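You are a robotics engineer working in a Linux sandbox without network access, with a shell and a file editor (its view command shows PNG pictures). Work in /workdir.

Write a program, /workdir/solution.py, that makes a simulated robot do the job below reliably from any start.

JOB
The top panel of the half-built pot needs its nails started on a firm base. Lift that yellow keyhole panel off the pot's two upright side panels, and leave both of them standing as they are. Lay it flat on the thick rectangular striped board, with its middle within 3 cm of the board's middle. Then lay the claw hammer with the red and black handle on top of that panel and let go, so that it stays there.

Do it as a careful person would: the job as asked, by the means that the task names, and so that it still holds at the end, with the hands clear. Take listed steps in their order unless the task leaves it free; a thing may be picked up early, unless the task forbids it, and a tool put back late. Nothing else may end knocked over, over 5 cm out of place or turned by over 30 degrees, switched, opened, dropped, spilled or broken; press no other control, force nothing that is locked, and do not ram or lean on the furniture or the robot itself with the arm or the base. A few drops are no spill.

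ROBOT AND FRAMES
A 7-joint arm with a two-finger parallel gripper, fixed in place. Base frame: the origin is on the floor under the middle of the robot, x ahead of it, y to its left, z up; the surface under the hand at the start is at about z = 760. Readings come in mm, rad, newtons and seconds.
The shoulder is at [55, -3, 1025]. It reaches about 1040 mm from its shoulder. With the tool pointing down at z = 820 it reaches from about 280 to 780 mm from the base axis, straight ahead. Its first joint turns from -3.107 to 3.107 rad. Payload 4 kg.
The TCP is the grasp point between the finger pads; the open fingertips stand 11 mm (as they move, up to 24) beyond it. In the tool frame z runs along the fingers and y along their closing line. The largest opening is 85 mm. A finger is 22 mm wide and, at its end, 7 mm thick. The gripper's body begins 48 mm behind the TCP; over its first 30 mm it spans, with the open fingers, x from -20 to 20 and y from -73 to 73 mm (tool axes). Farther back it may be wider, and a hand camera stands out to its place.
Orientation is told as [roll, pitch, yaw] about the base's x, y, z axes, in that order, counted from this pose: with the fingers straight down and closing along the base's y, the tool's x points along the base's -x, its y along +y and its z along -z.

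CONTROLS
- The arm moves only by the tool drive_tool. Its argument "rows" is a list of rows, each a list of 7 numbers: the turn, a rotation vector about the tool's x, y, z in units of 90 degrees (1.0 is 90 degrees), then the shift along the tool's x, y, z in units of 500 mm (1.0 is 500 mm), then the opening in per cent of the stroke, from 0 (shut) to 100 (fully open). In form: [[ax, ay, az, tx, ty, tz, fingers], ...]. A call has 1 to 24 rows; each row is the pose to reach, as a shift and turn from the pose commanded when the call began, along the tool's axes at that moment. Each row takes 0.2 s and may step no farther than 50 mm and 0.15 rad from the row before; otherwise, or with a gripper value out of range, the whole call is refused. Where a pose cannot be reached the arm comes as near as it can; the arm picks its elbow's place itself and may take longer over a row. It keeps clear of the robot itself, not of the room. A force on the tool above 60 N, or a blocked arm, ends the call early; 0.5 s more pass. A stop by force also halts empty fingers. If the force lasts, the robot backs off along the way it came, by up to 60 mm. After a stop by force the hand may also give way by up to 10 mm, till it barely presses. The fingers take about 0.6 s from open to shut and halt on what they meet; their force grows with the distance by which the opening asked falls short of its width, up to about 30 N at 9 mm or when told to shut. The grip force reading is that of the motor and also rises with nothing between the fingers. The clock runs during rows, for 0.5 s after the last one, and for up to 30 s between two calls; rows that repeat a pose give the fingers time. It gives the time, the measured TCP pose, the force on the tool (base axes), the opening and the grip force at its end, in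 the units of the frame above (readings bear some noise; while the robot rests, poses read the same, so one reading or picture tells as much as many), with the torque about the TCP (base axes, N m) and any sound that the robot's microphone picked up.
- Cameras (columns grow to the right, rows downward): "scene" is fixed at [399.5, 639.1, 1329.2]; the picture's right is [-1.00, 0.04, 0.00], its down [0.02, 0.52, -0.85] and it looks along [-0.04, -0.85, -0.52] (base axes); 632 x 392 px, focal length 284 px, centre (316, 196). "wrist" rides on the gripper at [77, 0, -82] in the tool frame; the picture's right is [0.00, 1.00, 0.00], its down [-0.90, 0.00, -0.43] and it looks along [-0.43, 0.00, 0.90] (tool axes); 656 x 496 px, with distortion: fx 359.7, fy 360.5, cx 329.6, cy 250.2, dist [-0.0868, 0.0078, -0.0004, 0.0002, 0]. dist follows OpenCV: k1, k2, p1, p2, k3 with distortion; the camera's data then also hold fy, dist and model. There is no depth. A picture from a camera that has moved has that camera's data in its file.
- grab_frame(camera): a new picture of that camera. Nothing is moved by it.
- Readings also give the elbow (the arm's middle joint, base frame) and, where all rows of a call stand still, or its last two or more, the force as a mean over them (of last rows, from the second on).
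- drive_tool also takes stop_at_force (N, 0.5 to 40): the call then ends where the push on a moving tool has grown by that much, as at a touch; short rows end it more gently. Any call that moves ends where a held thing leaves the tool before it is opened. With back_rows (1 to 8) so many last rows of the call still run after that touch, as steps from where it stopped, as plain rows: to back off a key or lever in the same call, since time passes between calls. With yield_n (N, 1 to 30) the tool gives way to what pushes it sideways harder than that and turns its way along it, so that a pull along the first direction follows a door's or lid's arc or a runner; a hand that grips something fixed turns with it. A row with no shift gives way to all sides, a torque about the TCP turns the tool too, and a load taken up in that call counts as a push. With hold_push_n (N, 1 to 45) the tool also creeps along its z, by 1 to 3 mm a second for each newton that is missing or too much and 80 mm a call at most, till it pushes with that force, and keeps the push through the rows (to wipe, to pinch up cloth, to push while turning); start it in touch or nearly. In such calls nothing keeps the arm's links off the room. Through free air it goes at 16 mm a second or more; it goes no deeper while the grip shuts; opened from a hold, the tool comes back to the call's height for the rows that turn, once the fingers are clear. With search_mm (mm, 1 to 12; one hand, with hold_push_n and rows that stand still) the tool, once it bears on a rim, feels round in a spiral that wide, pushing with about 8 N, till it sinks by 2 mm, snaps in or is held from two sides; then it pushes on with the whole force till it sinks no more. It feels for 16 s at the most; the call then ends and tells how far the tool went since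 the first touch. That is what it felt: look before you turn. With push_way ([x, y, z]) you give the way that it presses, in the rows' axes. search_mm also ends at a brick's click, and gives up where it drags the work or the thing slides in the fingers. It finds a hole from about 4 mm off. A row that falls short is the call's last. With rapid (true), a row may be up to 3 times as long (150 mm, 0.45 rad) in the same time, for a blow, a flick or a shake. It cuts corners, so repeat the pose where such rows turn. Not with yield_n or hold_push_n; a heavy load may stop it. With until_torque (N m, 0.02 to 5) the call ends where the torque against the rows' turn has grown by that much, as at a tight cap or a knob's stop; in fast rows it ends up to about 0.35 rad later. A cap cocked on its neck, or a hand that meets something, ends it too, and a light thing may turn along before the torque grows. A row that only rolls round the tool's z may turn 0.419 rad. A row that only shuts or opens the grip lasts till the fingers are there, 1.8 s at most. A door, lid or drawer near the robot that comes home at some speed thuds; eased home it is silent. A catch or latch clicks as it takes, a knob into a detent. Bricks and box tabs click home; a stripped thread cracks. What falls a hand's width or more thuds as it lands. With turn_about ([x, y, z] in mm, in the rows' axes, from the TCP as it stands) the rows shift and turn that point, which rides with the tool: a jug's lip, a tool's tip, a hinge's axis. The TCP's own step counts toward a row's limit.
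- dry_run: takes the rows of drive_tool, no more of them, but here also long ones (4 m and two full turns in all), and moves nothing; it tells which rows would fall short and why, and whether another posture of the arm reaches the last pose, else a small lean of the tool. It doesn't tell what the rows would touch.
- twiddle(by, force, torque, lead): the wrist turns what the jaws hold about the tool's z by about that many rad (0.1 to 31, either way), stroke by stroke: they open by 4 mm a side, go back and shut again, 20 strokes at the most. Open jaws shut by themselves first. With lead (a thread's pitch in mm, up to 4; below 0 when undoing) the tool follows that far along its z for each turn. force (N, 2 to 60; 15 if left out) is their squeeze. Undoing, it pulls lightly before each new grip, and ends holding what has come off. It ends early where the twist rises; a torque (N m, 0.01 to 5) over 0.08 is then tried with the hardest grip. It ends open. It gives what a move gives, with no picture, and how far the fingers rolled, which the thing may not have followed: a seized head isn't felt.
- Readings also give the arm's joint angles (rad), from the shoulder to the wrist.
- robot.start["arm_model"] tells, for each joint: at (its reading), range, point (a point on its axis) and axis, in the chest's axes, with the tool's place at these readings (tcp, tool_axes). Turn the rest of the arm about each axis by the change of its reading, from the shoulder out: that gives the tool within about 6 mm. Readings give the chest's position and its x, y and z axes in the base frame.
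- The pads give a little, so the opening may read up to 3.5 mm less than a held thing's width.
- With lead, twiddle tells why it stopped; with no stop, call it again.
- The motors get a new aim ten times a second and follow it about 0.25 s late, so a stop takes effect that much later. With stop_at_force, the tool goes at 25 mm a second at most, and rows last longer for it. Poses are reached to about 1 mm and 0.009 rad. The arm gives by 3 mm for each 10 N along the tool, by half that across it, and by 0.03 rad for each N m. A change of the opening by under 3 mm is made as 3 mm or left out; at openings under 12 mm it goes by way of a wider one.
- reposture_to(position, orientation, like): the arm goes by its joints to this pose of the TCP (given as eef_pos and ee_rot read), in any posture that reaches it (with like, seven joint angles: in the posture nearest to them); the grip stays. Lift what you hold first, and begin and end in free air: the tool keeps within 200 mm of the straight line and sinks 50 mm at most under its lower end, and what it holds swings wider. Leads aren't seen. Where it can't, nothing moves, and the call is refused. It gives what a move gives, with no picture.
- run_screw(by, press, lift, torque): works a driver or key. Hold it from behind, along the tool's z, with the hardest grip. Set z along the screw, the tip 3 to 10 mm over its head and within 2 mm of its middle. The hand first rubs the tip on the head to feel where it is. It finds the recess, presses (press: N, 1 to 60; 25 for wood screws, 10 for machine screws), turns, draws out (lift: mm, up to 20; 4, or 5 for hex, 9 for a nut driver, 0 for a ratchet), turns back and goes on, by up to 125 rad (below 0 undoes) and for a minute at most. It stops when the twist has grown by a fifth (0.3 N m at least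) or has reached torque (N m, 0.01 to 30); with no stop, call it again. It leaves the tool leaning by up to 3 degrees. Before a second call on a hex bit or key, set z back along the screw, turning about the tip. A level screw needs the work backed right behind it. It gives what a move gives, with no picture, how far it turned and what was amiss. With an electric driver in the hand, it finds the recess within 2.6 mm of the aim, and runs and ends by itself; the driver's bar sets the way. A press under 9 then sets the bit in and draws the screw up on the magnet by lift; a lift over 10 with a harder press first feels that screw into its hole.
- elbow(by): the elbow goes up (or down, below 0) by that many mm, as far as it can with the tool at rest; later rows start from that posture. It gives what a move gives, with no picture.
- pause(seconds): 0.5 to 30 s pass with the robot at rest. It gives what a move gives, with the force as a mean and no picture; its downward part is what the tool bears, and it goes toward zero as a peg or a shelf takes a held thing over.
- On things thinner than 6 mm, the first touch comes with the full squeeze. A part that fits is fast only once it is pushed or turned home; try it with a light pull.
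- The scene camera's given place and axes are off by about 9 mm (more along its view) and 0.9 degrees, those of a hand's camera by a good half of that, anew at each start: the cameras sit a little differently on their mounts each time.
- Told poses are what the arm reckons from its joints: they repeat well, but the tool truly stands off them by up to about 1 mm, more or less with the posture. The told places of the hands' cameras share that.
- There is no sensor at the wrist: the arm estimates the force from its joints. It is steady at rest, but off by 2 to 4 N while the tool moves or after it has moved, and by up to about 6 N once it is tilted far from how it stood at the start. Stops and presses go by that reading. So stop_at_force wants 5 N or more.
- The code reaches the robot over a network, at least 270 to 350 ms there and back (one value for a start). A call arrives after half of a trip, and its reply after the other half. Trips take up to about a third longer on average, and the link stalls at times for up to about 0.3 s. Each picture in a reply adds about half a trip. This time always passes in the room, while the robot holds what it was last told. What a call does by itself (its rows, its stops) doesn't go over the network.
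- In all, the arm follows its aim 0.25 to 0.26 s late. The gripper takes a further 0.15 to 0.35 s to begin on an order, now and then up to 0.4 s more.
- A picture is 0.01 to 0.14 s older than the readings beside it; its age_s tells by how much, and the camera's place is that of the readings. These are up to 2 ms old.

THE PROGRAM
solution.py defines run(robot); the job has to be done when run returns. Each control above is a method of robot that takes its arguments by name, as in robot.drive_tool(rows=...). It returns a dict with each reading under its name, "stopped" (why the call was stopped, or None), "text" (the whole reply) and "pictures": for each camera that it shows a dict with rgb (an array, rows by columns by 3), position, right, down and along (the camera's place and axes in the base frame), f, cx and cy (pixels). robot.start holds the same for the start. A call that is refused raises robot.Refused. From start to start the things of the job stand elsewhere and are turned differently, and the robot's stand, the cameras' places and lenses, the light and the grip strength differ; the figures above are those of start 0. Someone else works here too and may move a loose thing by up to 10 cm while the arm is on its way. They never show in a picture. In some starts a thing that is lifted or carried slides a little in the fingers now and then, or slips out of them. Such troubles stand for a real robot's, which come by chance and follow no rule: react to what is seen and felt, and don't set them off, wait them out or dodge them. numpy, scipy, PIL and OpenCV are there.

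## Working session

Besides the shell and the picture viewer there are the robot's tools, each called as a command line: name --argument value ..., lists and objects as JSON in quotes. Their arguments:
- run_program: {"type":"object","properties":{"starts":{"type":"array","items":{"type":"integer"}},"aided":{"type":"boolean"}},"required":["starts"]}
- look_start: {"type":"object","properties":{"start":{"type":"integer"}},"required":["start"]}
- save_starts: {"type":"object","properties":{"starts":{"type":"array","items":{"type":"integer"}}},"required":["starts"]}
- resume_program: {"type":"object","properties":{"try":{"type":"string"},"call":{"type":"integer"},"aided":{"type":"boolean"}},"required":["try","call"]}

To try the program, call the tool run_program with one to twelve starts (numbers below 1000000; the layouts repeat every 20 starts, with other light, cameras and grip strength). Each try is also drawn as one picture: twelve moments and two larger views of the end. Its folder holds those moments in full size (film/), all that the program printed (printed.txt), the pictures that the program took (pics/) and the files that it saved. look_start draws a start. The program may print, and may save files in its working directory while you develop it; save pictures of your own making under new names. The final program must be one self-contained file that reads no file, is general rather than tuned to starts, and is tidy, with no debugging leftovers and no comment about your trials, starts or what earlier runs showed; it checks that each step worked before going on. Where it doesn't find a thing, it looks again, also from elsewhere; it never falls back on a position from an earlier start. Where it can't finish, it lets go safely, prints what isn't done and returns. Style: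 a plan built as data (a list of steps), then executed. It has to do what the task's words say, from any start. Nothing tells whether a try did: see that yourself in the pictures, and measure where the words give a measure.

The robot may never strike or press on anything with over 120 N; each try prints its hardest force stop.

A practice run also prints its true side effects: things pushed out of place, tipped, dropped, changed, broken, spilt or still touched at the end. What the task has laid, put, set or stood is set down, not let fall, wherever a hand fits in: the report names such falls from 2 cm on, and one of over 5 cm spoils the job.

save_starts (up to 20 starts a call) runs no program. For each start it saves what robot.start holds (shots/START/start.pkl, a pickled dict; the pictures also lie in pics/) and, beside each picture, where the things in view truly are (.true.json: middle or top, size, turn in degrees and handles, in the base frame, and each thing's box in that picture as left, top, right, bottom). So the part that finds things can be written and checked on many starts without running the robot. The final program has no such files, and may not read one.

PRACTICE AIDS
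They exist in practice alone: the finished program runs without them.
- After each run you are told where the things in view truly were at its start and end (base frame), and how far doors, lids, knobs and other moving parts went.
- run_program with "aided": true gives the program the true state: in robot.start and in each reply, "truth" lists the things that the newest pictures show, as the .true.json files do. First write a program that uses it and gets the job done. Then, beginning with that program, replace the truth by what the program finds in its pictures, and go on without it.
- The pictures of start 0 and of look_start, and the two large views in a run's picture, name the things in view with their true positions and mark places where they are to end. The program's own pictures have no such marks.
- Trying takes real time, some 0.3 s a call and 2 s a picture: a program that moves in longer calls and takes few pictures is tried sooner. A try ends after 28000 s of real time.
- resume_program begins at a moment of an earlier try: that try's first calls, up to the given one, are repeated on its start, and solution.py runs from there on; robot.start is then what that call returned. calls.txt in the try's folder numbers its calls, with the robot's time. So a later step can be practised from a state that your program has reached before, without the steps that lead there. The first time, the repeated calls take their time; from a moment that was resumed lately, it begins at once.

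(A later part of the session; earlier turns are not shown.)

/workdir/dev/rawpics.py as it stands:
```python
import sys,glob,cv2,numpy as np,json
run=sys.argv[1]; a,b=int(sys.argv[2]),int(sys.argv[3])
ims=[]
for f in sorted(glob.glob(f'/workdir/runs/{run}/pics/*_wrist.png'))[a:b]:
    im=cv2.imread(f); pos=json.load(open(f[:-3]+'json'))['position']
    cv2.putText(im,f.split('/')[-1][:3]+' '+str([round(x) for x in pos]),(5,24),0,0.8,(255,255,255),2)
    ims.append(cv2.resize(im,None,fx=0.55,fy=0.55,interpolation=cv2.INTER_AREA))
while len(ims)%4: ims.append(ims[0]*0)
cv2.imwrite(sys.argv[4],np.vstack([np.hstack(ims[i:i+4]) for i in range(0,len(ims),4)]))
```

run_program --starts '[270,271,272,273,274,275,276,277,278,279]' --aided false

```text
start 270: the program ran to its end; ended at 176 s after 73 calls; force stops 0; side effects: none; picture: runs/023_start270/film.png
truly, at the start (base frame, mm): drilled keyhole panel middle [862.0, -327.0, 836.0], turned 38.0 degrees; scrap board middle [532.0, -119.0, 772.0], turned 116.0 degrees; claw hammer middle [643.0, -388.0, 773.0], turned -123.0 degrees; plain panel middle [891.0, -296.0, 798.0], turned 123.0 degrees; plain panel middle [826.0, -347.0, 798.0], turned 133.0 degrees; wooden pot middle [622.0, 153.0, 841.0], turned -88.0 degrees; wooden pot middle [723.0, 168.0, 842.0], turned -89.0 degrees
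truly, at the end (base frame, mm): drilled keyhole panel middle [532.0, -118.0, 790.0], turned 116.0 degrees; scrap board middle [532.0, -119.0, 772.0], turned 116.0 degrees; claw hammer middle [547.0, -118.0, 807.0], turned 24.0 degrees; plain panel middle [891.0, -296.0, 798.0], turned 123.0 degrees; plain panel middle [826.0, -347.0, 798.0], turned 133.0 degrees; nail middle [772.0, -441.0, 763.0], turned -3.0 degrees; clear tub middle [798.0, -478.0, 789.0], turned -121.0 degrees; nail middle [812.0, -449.0, 763.0], turned -32.0 degrees; rubber mat middle [878.0, -144.0, 761.0], turned -90.0 degrees; nail middle [750.0, -465.0, 763.0], turned -15.0 degrees; nail middle [747.0, -473.0, 763.0], turned -22.0 degrees; nail middle [741.0, -479.0, 763.0], turned -28.0 degrees; nail middle [831.0, -471.0, 763.0], turned -13.0 degrees; nail middle [838.0, -470.0, 763.0], turned -55.0 degrees; nail middle [800.0, -490.0, 763.0], turned -50.0 degrees; nail middle [775.0, -497.0, 763.0], turned -34.0 degrees
truly, parts that move: drill trigger slides from 0 (shut) to 8 (open) mm: -0 at the start, -0 to -0 on the way, -0 at the end
Done: the panel lies on the board, the hammer on the panel, and the side panels stand.

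start 271: the program ran to its end; ended at 173 s after 74 calls; force stops 0; side effects: none; picture: runs/023_start271/film.png
truly, at the start (base frame, mm): drilled keyhole panel middle [812.0, -227.0, 836.0], turned 38.0 degrees; scrap board middle [546.0, 84.0, 772.0], turned -79.0 degrees; claw hammer middle [593.0, -288.0, 773.0], turned -123.0 degrees; plain panel middle [841.0, -196.0, 798.0], turned 123.0 degrees; plain panel middle [776.0, -247.0, 798.0], turned 133.0 degrees
truly, at the end (base frame, mm): drilled keyhole panel middle [545.0, 84.0, 790.0], turned 102.0 degrees; scrap board middle [546.0, 84.0, 772.0], turned -79.0 degrees; claw hammer middle [556.0, 77.0, 807.0], turned 10.0 degrees; plain panel middle [841.0, -196.0, 798.0], turned 123.0 degrees; plain panel middle [776.0, -247.0, 798.0], turned 133.0 degrees; clear tub middle [748.0, -378.0, 789.0], turned -121.0 degrees; nail middle [722.0, -341.0, 763.0], turned -3.0 degrees; nail middle [762.0, -349.0, 763.0], turned -32.0 degrees; nail middle [700.0, -365.0, 763.0], turned -15.0 degrees; nail middle [781.0, -371.0, 763.0], turned -13.0 degrees; nail middle [697.0, -373.0, 763.0], turned -22.0 degrees; nail middle [788.0, -370.0, 763.0], turned -55.0 degrees; nail middle [691.0, -379.0, 763.0], turned -28.0 degrees; nail middle [750.0, -390.0, 763.0], turned -50.0 degrees; rubber mat middle [828.0, -44.0, 761.0], turned -90.0 degrees; nail middle [725.0, -397.0, 763.0], turned -34.0 degrees
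truly, parts that move: drill chuck turns from 0 (shut) to 360 (open) degrees: -0 at the start, -0 to -0 on the way, -0 at the end; drill trigger slides from 0 (shut) to 8 (open) mm: -0 at the start, -0 to -0 on the way, -0 at the end
Done: the panel lies on the board, the hammer on the panel, and the side panels stand.

start 272: the program ran to its end; ended at 194 s after 81 calls; force stops 0; side effects: none; picture: runs/023_start272/film.png
truly, at the start (base frame, mm): drilled keyhole panel middle [379.0, -841.0, 836.0], turned -7.0 degrees; scrap board middle [280.0, -440.0, 772.0], turned -60.0 degrees; claw hammer middle [180.0, -729.0, 773.0], turned -168.0 degrees; plain panel middle [421.0, -839.0, 798.0], turned 78.0 degrees; plain panel middle [339.0, -829.0, 798.0], turned 88.0 degrees
truly, at the end (base frame, mm): drilled keyhole panel middle [281.0, -439.0, 790.0], turned 121.0 degrees; scrap board middle [280.0, -440.0, 772.0], turned -60.0 degrees; plain panel middle [421.0, -839.0, 798.0], turned 78.0 degrees; plain panel middle [339.0, -829.0, 798.0], turned 88.0 degrees; nail middle [234.0, -858.0, 763.0], turned -48.0 degrees; clear tub middle [226.0, -902.0, 789.0], turned -166.0 degrees; rubber mat middle [520.0, -722.0, 761.0], turned -135.0 degrees; nail middle [202.0, -859.0, 763.0], turned -60.0 degrees; nail middle [257.0, -891.0, 763.0], turned -77.0 degrees; nail middle [194.0, -863.0, 763.0], turned -67.0 degrees; nail middle [186.0, -863.0, 763.0], turned -73.0 degrees; drilled keyhole panel middle [588.0, -643.0, 799.0], turned -163.0 degrees; nail middle [255.0, -921.0, 763.0], turned -58.0 degrees; nail middle [261.0, -925.0, 763.0], turned -100.0 degrees; nail middle [197.0, -900.0, 763.0], turned -79.0 degrees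; nail middle [219.0, -912.0, 763.0], turned -95.0 degrees
truly, parts that move: drill trigger slides from 0 (shut) to 8 (open) mm: -0 at the start, -0 to -0 on the way, -0 at the end; drill chuck turns from 0 (shut) to 360 (open) degrees: -0 at the start, -0 to -0 on the way, -0 at the end
Done: the panel lies on the board, the hammer on the panel, and the side panels stand.

start 273: the program ran to its end; ended at 167 s after 72 calls; force stops 0; side effects: none; picture: runs/023_start273/film.png
truly, at the start (base frame, mm): drilled keyhole panel middle [812.0, 273.0, 836.0], turned 38.0 degrees; scrap board middle [533.0, 449.0, 772.0], turned 153.0 degrees; claw hammer middle [593.0, 212.0, 773.0], turned -123.0 degrees; plain panel middle [841.0, 304.0, 798.0], turned 123.0 degrees; plain panel middle [776.0, 253.0, 798.0], turned 133.0 degrees
truly, at the end (base frame, mm): drilled keyhole panel middle [533.0, 450.0, 790.0], turned 154.0 degrees; scrap board middle [533.0, 449.0, 772.0], turned 153.0 degrees; claw hammer middle [522.0, 446.0, 807.0], turned -117.0 degrees; plain panel middle [841.0, 304.0, 798.0], turned 123.0 degrees; plain panel middle [776.0, 253.0, 798.0], turned 133.0 degrees; clear tub middle [748.0, 122.0, 789.0], turned -121.0 degrees; nail middle [722.0, 159.0, 763.0], turned -3.0 degrees; nail middle [762.0, 151.0, 763.0], turned -32.0 degrees; nail middle [700.0, 135.0, 763.0], turned -15.0 degrees; nail middle [697.0, 127.0, 763.0], turned -22.0 degrees; nail middle [692.0, 121.0, 763.0], turned -28.0 degrees; nail middle [781.0, 129.0, 763.0], turned -13.0 degrees; nail middle [788.0, 130.0, 763.0], turned -55.0 degrees; nail middle [750.0, 110.0, 763.0], turned -50.0 degrees; nail middle [725.0, 103.0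, 763.0], turned -34.0 degrees; nail middle [768.0, 89.0, 763.0], turned -20.0 degrees
truly, parts that move: drill trigger slides from 0 (shut) to 8 (open) mm: -0 at the start, -0 to -0 on the way, -0 at the end; drill chuck turns from 0 (shut) to 360 (open) degrees: -0 at the start, -0 to -0 on the way, -0 at the end
Done: the panel lies on the board, the hammer on the panel, and the side panels stand.

start 274: the program ran to its end; ended at 184 s after 79 calls; force stops 0; side effects: none; picture: runs/023_start274/film.png
truly, at the start (base frame, mm): drilled keyhole panel middle [812.0, -327.0, 836.0], turned 38.0 degrees; scrap board middle [468.0, -35.0, 772.0], turned -91.0 degrees; claw hammer middle [593.0, -388.0, 773.0], turned -123.0 degrees; plain panel middle [841.0, -296.0, 798.0], turned 123.0 degrees; plain panel middle [776.0, -347.0, 798.0], turned 133.0 degrees; wooden pot middle [572.0, 153.0, 841.0], turned -88.0 degrees; wooden pot middle [673.0, 168.0, 842.0], turned -89.0 degrees; wooden pot middle [664.0, 272.0, 841.0], turned -88.0 degrees; wooden pot middle [810.0, 164.0, 841.0], turned -86.0 degrees; drilled keyhole panel middle [821.0, -39.0, 799.0], turned -118.0 degrees; wooden pot middle [787.0, 281.0, 842.0], turned -85.0 degrees; drilled keyhole panel middle [843.0, -12.0, 793.0], turned -109.0 degrees; drilled keyhole panel middle [845.0, 33.0, 781.0], turned -77.0 degrees; wooden pot middle [665.0, 375.0, 841.0], turned 2.0 degrees; drilled keyhole panel middle [843.0, 56.0, 768.0], turned -74.0 degrees; drilled keyhole panel middle [864.0, -11.0, 783.0], turned -111.0 degrees
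truly, at the end (base frame, mm): drilled keyhole panel middle [468.0, -37.0, 790.0], turned 89.0 degrees; scrap board middle [468.0, -35.0, 772.0], turned -91.0 degrees; claw hammer middle [480.0, -45.0, 807.0], turned -2.0 degrees; plain panel middle [841.0, -296.0, 798.0], turned 123.0 degrees; plain panel middle [776.0, -347.0, 798.0], turned 133.0 degrees; nail middle [722.0, -441.0, 763.0], turned -3.0 degrees; clear tub middle [748.0, -478.0, 789.0], turned -121.0 degrees; nail middle [762.0, -449.0, 763.0], turned -32.0 degrees; nail middle [700.0, -465.0, 763.0], turned -15.0 degrees; rubber mat middle [828.0, -144.0, 761.0], turned -90.0 degrees; nail middle [697.0, -473.0, 763.0], turned -22.0 degrees; nail middle [691.0, -479.0, 763.0], turned -28.0 degrees; nail middle [781.0, -471.0, 763.0], turned -13.0 degrees; nail middle [788.0, -470.0, 763.0], turned -55.0 degrees; nail middle [750.0, -490.0, 763.0], turned -50.0 degrees; nail middle [725.0, -497.0, 763.0], turned -34.0 degrees
truly, parts that move: drill trigger slides from 0 (shut) to 8 (open) mm: -0 at the start, -0 to -0 on the way, -0 at the end
Done: the panel lies on the board, the hammer on the panel, and the side panels stand.

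start 275: the program ran to its end; ended at 183 s after 74 calls; force stops 0; side effects: none; picture: runs/023_start275/film.png
truly, at the start (base frame, mm): drilled keyhole panel middle [812.0, -177.0, 836.0], turned 38.0 degrees; scrap board middle [540.0, 22.0, 772.0], turned 27.0 degrees; claw hammer middle [593.0, -238.0, 773.0], turned -123.0 degrees; plain panel middle [841.0, -146.0, 798.0], turned 123.0 degrees; plain panel middle [776.0, -197.0, 798.0], turned 133.0 degrees; wooden pot middle [572.0, 303.0, 841.0], turned -88.0 degrees; wooden pot middle [673.0, 318.0, 842.0], turned -89.0 degrees
truly, at the end (base frame, mm): drilled keyhole panel middle [540.0, 23.0, 790.0], turned -153.0 degrees; scrap board middle [540.0, 22.0, 772.0], turned 27.0 degrees; claw hammer middle [539.0, 9.0, 807.0], turned -64.0 degrees; plain panel middle [841.0, -146.0, 798.0], turned 123.0 degrees; plain panel middle [776.0, -197.0, 798.0], turned 133.0 degrees; clear tub middle [748.0, -328.0, 789.0], turned -121.0 degrees; nail middle [722.0, -291.0, 763.0], turned -3.0 degrees; nail middle [762.0, -299.0, 763.0], turned -32.0 degrees; nail middle [700.0, -315.0, 763.0], turned -15.0 degrees; nail middle [781.0, -321.0, 763.0], turned -13.0 degrees; nail middle [788.0, -320.0, 763.0], turned -55.0 degrees; nail middle [697.0, -323.0, 763.0], turned -22.0 degrees; nail middle [691.0, -329.0, 763.0], turned -28.0 degrees; nail middle [750.0, -340.0, 763.0], turned -50.0 degrees; nail middle [725.0, -347.0, 763.0], turned -34.0 degrees; rubber mat middle [828.0, 6.0, 761.0], turned -90.0 degrees
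truly, parts that move: drill trigger slides from 0 (shut) to 8 (open) mm: -0 at the start, -0 to -0 on the way, -0 at the end
Done: the panel lies on the board, the hammer on the panel, and the side panels stand.

start 276: the program ran to its end; ended at 182 s after 74 calls; force stops 0; side effects: none; picture: runs/023_start276/film.png
truly, at the start (base frame, mm): drilled keyhole panel middle [862.0, -77.0, 836.0], turned 38.0 degrees; scrap board middle [599.0, 107.0, 772.0], turned -163.0 degrees; claw hammer middle [643.0, -138.0, 773.0], turned -123.0 degrees; plain panel middle [891.0, -46.0, 798.0], turned 123.0 degrees; plain panel middle [826.0, -97.0, 798.0], turned 133.0 degrees; drill trigger middle [449.0, -379.0, 785.0], slid to -0.0 (shut 0.0, open 8.0); electric drill middle [460.0, -372.0, 784.0], turned -8.0 degrees; clear tub middle [798.0, -228.0, 789.0], turned -121.0 degrees
truly, at the end (base frame, mm): drilled keyhole panel middle [599.0, 107.0, 790.0], turned -162.0 degrees; scrap board middle [599.0, 107.0, 772.0], turned -163.0 degrees; claw hammer middle [596.0, 93.0, 807.0], turned -73.0 degrees; plain panel middle [891.0, -46.0, 798.0], turned 123.0 degrees; plain panel middle [826.0, -97.0, 798.0], turned 133.0 degrees; clear tub middle [798.0, -228.0, 789.0], turned -121.0 degrees; nail middle [772.0, -191.0, 763.0], turned -3.0 degrees; nail middle [812.0, -199.0, 763.0], turned -32.0 degrees; nail middle [750.0, -215.0, 763.0], turned -15.0 degrees; nail middle [747.0, -223.0, 763.0], turned -22.0 degrees; nail middle [741.0, -229.0, 763.0], turned -28.0 degrees; nail middle [831.0, -221.0, 763.0], turned -13.0 degrees; nail middle [838.0, -220.0, 763.0], turned -55.0 degrees; nail middle [800.0, -240.0, 763.0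], turned -50.0 degrees; nail middle [775.0, -247.0, 763.0], turned -34.0 degrees; nail middle [818.0, -261.0, 763.0], turned -20.0 degrees
truly, parts that move: drill trigger slides from 0 (shut) to 8 (open) mm: -0 at the start, -0 to -0 on the way, -0 at the end; tool drawer slides from 0 (shut) to 300 (open) mm: 0 at the start, 0 to 0 on the way, 0 at the end; drill chuck turns from 0 (shut) to 360 (open) degrees: -0 at the start, -0 to -0 on the way, -0 at the end; pliers handle turns from 0 (shut) to 30 (open) degrees: 0 at the start, 0 to 0 on the way, 0 at the end
Done: the panel lies on the board, the hammer on the panel, and the side panels stand.

start 277: the program ran to its end; ended at 172 s after 74 calls; force stops 0; side effects: none; picture: runs/023_start277/film.png
truly, at the start (base frame, mm): drilled keyhole panel middle [862.0, -277.0, 836.0], turned 38.0 degrees; scrap board middle [578.0, -27.0, 772.0], turned 80.0 degrees; claw hammer middle [643.0, -338.0, 773.0], turned -123.0 degrees; plain panel middle [891.0, -246.0, 798.0], turned 123.0 degrees; plain panel middle [826.0, -297.0, 798.0], turned 133.0 degrees; wooden pot middle [622.0, 203.0, 841.0], turned -88.0 degrees; wooden pot middle [723.0, 218.0, 842.0], turned -89.0 degrees; wooden pot middle [714.0, 322.0, 841.0], turned -88.0 degrees
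truly, at the end (base frame, mm): drilled keyhole panel middle [580.0, -27.0, 790.0], turned 81.0 degrees; scrap board middle [578.0, -27.0, 772.0], turned 80.0 degrees; claw hammer middle [591.0, -36.0, 807.0], turned -11.0 degrees; plain panel middle [891.0, -246.0, 798.0], turned 123.0 degrees; plain panel middle [826.0, -297.0, 798.0], turned 133.0 degrees; nail middle [772.0, -391.0, 763.0], turned -3.0 degrees; clear tub middle [798.0, -428.0, 789.0], turned -121.0 degrees; nail middle [812.0, -399.0, 763.0], turned -32.0 degrees; nail middle [750.0, -415.0, 763.0], turned -15.0 degrees; nail middle [747.0, -423.0, 763.0], turned -22.0 degrees; rubber mat middle [878.0, -94.0, 761.0], turned -90.0 degrees; nail middle [741.0, -429.0, 763.0], turned -28.0 degrees; nail middle [831.0, -421.0, 763.0], turned -13.0 degrees; nail middle [838.0, -420.0, 763.0], turned -55.0 degrees; nail middle [800.0, -440.0, 763.0], turned -50.0 degrees; nail middle [775.0, -447.0, 763.0], turned -34.0 degrees
truly, parts that move: drill trigger slides from 0 (shut) to 8 (open) mm: -0 at the start, -0 to -0 on the way, -0 at the end
Done: the panel lies on the board, the hammer on the panel, and the side panels stand.

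start 278: the program ran to its end; ended at 186 s after 76 calls; force stops 0; side effects: none; picture: runs/023_start278/film.png
truly, at the start (base frame, mm): drilled keyhole panel middle [862.0, -177.0, 836.0], turned 38.0 degrees; scrap board middle [560.0, 51.0, 772.0], turned 11.0 degrees; claw hammer middle [643.0, -238.0, 773.0], turned -123.0 degrees; plain panel middle [891.0, -146.0, 798.0], turned 123.0 degrees; plain panel middle [826.0, -197.0, 798.0], turned 133.0 degrees; wooden pot middle [622.0, 303.0, 841.0], turned -88.0 degrees; wooden pot middle [723.0, 318.0, 842.0], turned -89.0 degrees; wooden pot middle [714.0, 422.0, 841.0], turned -88.0 degrees; wooden pot middle [715.0, 525.0, 841.0], turned 2.0 degrees; wooden pot middle [860.0, 314.0, 841.0], turned -86.0 degrees; wooden pot middle [837.0, 431.0, 842.0], turned -85.0 degrees
truly, at the end (base frame, mm): drilled keyhole panel middle [560.0, 52.0, 790.0], turned -169.0 degrees; scrap board middle [560.0, 51.0, 772.0], turned 11.0 degrees; claw hammer middle [555.0, 37.0, 807.0], turned -80.0 degrees; plain panel middle [891.0, -146.0, 798.0], turned 123.0 degrees; plain panel middle [826.0, -197.0, 798.0], turned 133.0 degrees; nail middle [772.0, -291.0, 763.0], turned -3.0 degrees; clear tub middle [798.0, -328.0, 789.0], turned -121.0 degrees; nail middle [812.0, -299.0, 763.0], turned -32.0 degrees; nail middle [750.0, -315.0, 763.0], turned -15.0 degrees; nail middle [747.0, -323.0, 763.0], turned -22.0 degrees; nail middle [741.0, -329.0, 763.0], turned -28.0 degrees; nail middle [831.0, -321.0, 763.0], turned -13.0 degrees; nail middle [838.0, -320.0, 763.0], turned -55.0 degrees; nail middle [800.0, -340.0, 763.0], turned -50.0 degrees; nail middle [775.0, -347.0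, 763.0], turned -34.0 degrees; rubber mat middle [878.0, 6.0, 761.0], turned -90.0 degrees
truly, parts that move: drill trigger slides from 0 (shut) to 8 (open) mm: -0 at the start, -0 to -0 on the way, -0 at the end; drill chuck turns from 0 (shut) to 360 (open) degrees: -0 at the start, -0 to -0 on the way, -0 at the end
Done: the panel lies on the board, the hammer on the panel, and the side panels stand.

start 279: the program ran to its end; ended at 174 s after 72 calls; force stops 0; side effects: none; picture: runs/023_start279/film.png
truly, at the start (base frame, mm): drilled keyhole panel middle [626.0, -593.0, 836.0], turned -7.0 degrees; scrap board middle [651.0, -198.0, 772.0], turned 36.0 degrees; claw hammer middle [427.0, -481.0, 773.0], turned -168.0 degrees; plain panel middle [668.0, -592.0, 798.0], turned 78.0 degrees; plain panel middle [586.0, -581.0, 798.0], turned 88.0 degrees
truly, at the end (base frame, mm): drilled keyhole panel middle [651.0, -199.0, 790.0], turned 37.0 degrees; scrap board middle [651.0, -198.0, 772.0], turned 36.0 degrees; claw hammer middle [650.0, -212.0, 807.0], turned -54.0 degrees; plain panel middle [668.0, -592.0, 798.0], turned 78.0 degrees; plain panel middle [586.0, -582.0, 798.0], turned 88.0 degrees; clear tub middle [474.0, -655.0, 789.0], turned -166.0 degrees; nail middle [482.0, -610.0, 763.0], turned -48.0 degrees; nail middle [505.0, -644.0, 763.0], turned -77.0 degrees; nail middle [449.0, -611.0, 763.0], turned -60.0 degrees; nail middle [442.0, -616.0, 763.0], turned -67.0 degrees; nail middle [433.0, -616.0, 763.0], turned -73.0 degrees; nail middle [502.0, -673.0, 763.0], turned -58.0 degrees; nail middle [508.0, -678.0, 763.0], turned -100.0 degrees; nail middle [467.0, -664.0, 763.0], turned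 -95.0 degrees; nail middle [445.0, -652.0, 763.0], turned -79.0 degrees; nail middle [465.0, -692.0, 763.0], turned -65.0 degrees
truly, parts that move: tool drawer slides from 0 (shut) to 300 (open) mm: 0 at the start, 0 to 0 on the way, 0 at the end; drill chuck turns from 0 (shut) to 360 (open) degrees: -0 at the start, -0 to -0 on the way, -0 at the end; drill trigger slides from 0 (shut) to 8 (open) mm: -0 at the start, -0 to -0 on the way, -0 at the end
Done: the panel lies on the board, the hammer on the panel, and the side panels stand.
```

```bash
cd /workdir && n=$(ls runs/023_start272/pics/*_wrist.png | wc -l); python3 dev/rawpics.py 023_start272 $((n-4)) $n /tmp/a272.png; cmp solution.py runs/023_start272/solution.py && echo "solution.py is the tested file"; grep -n "open(\|truth\|pickle\|start [0-9]\|trial" solution.py; python3 - <<'EOF'
import ast,re
src=open('/workdir/solution.py').read(); t=ast.parse(src)
names=[n.name for n in ast.walk(t) if isinstance(n,(ast.FunctionDef,ast.ClassDef))]
names+=[x.id for n in t.body if isinstance(n,ast.Assign) for g in n.targets for x in ast.walk(g) if isinstance(x,ast.Name)]
print('unused:',[n for n in set(names) if len(re.findall(r'\b'+n+r'\b',src))<2 and n!='run'])
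EOF
```

```text
solution.py is the tested file
unused: []
```

View /tmp/a272.png

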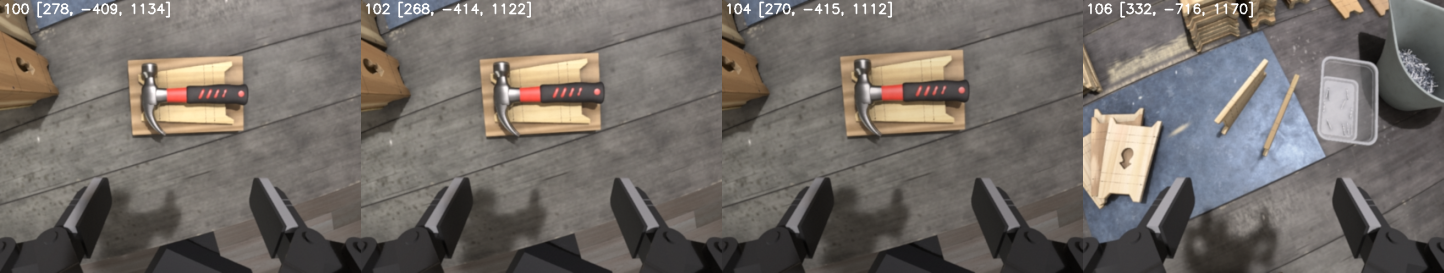

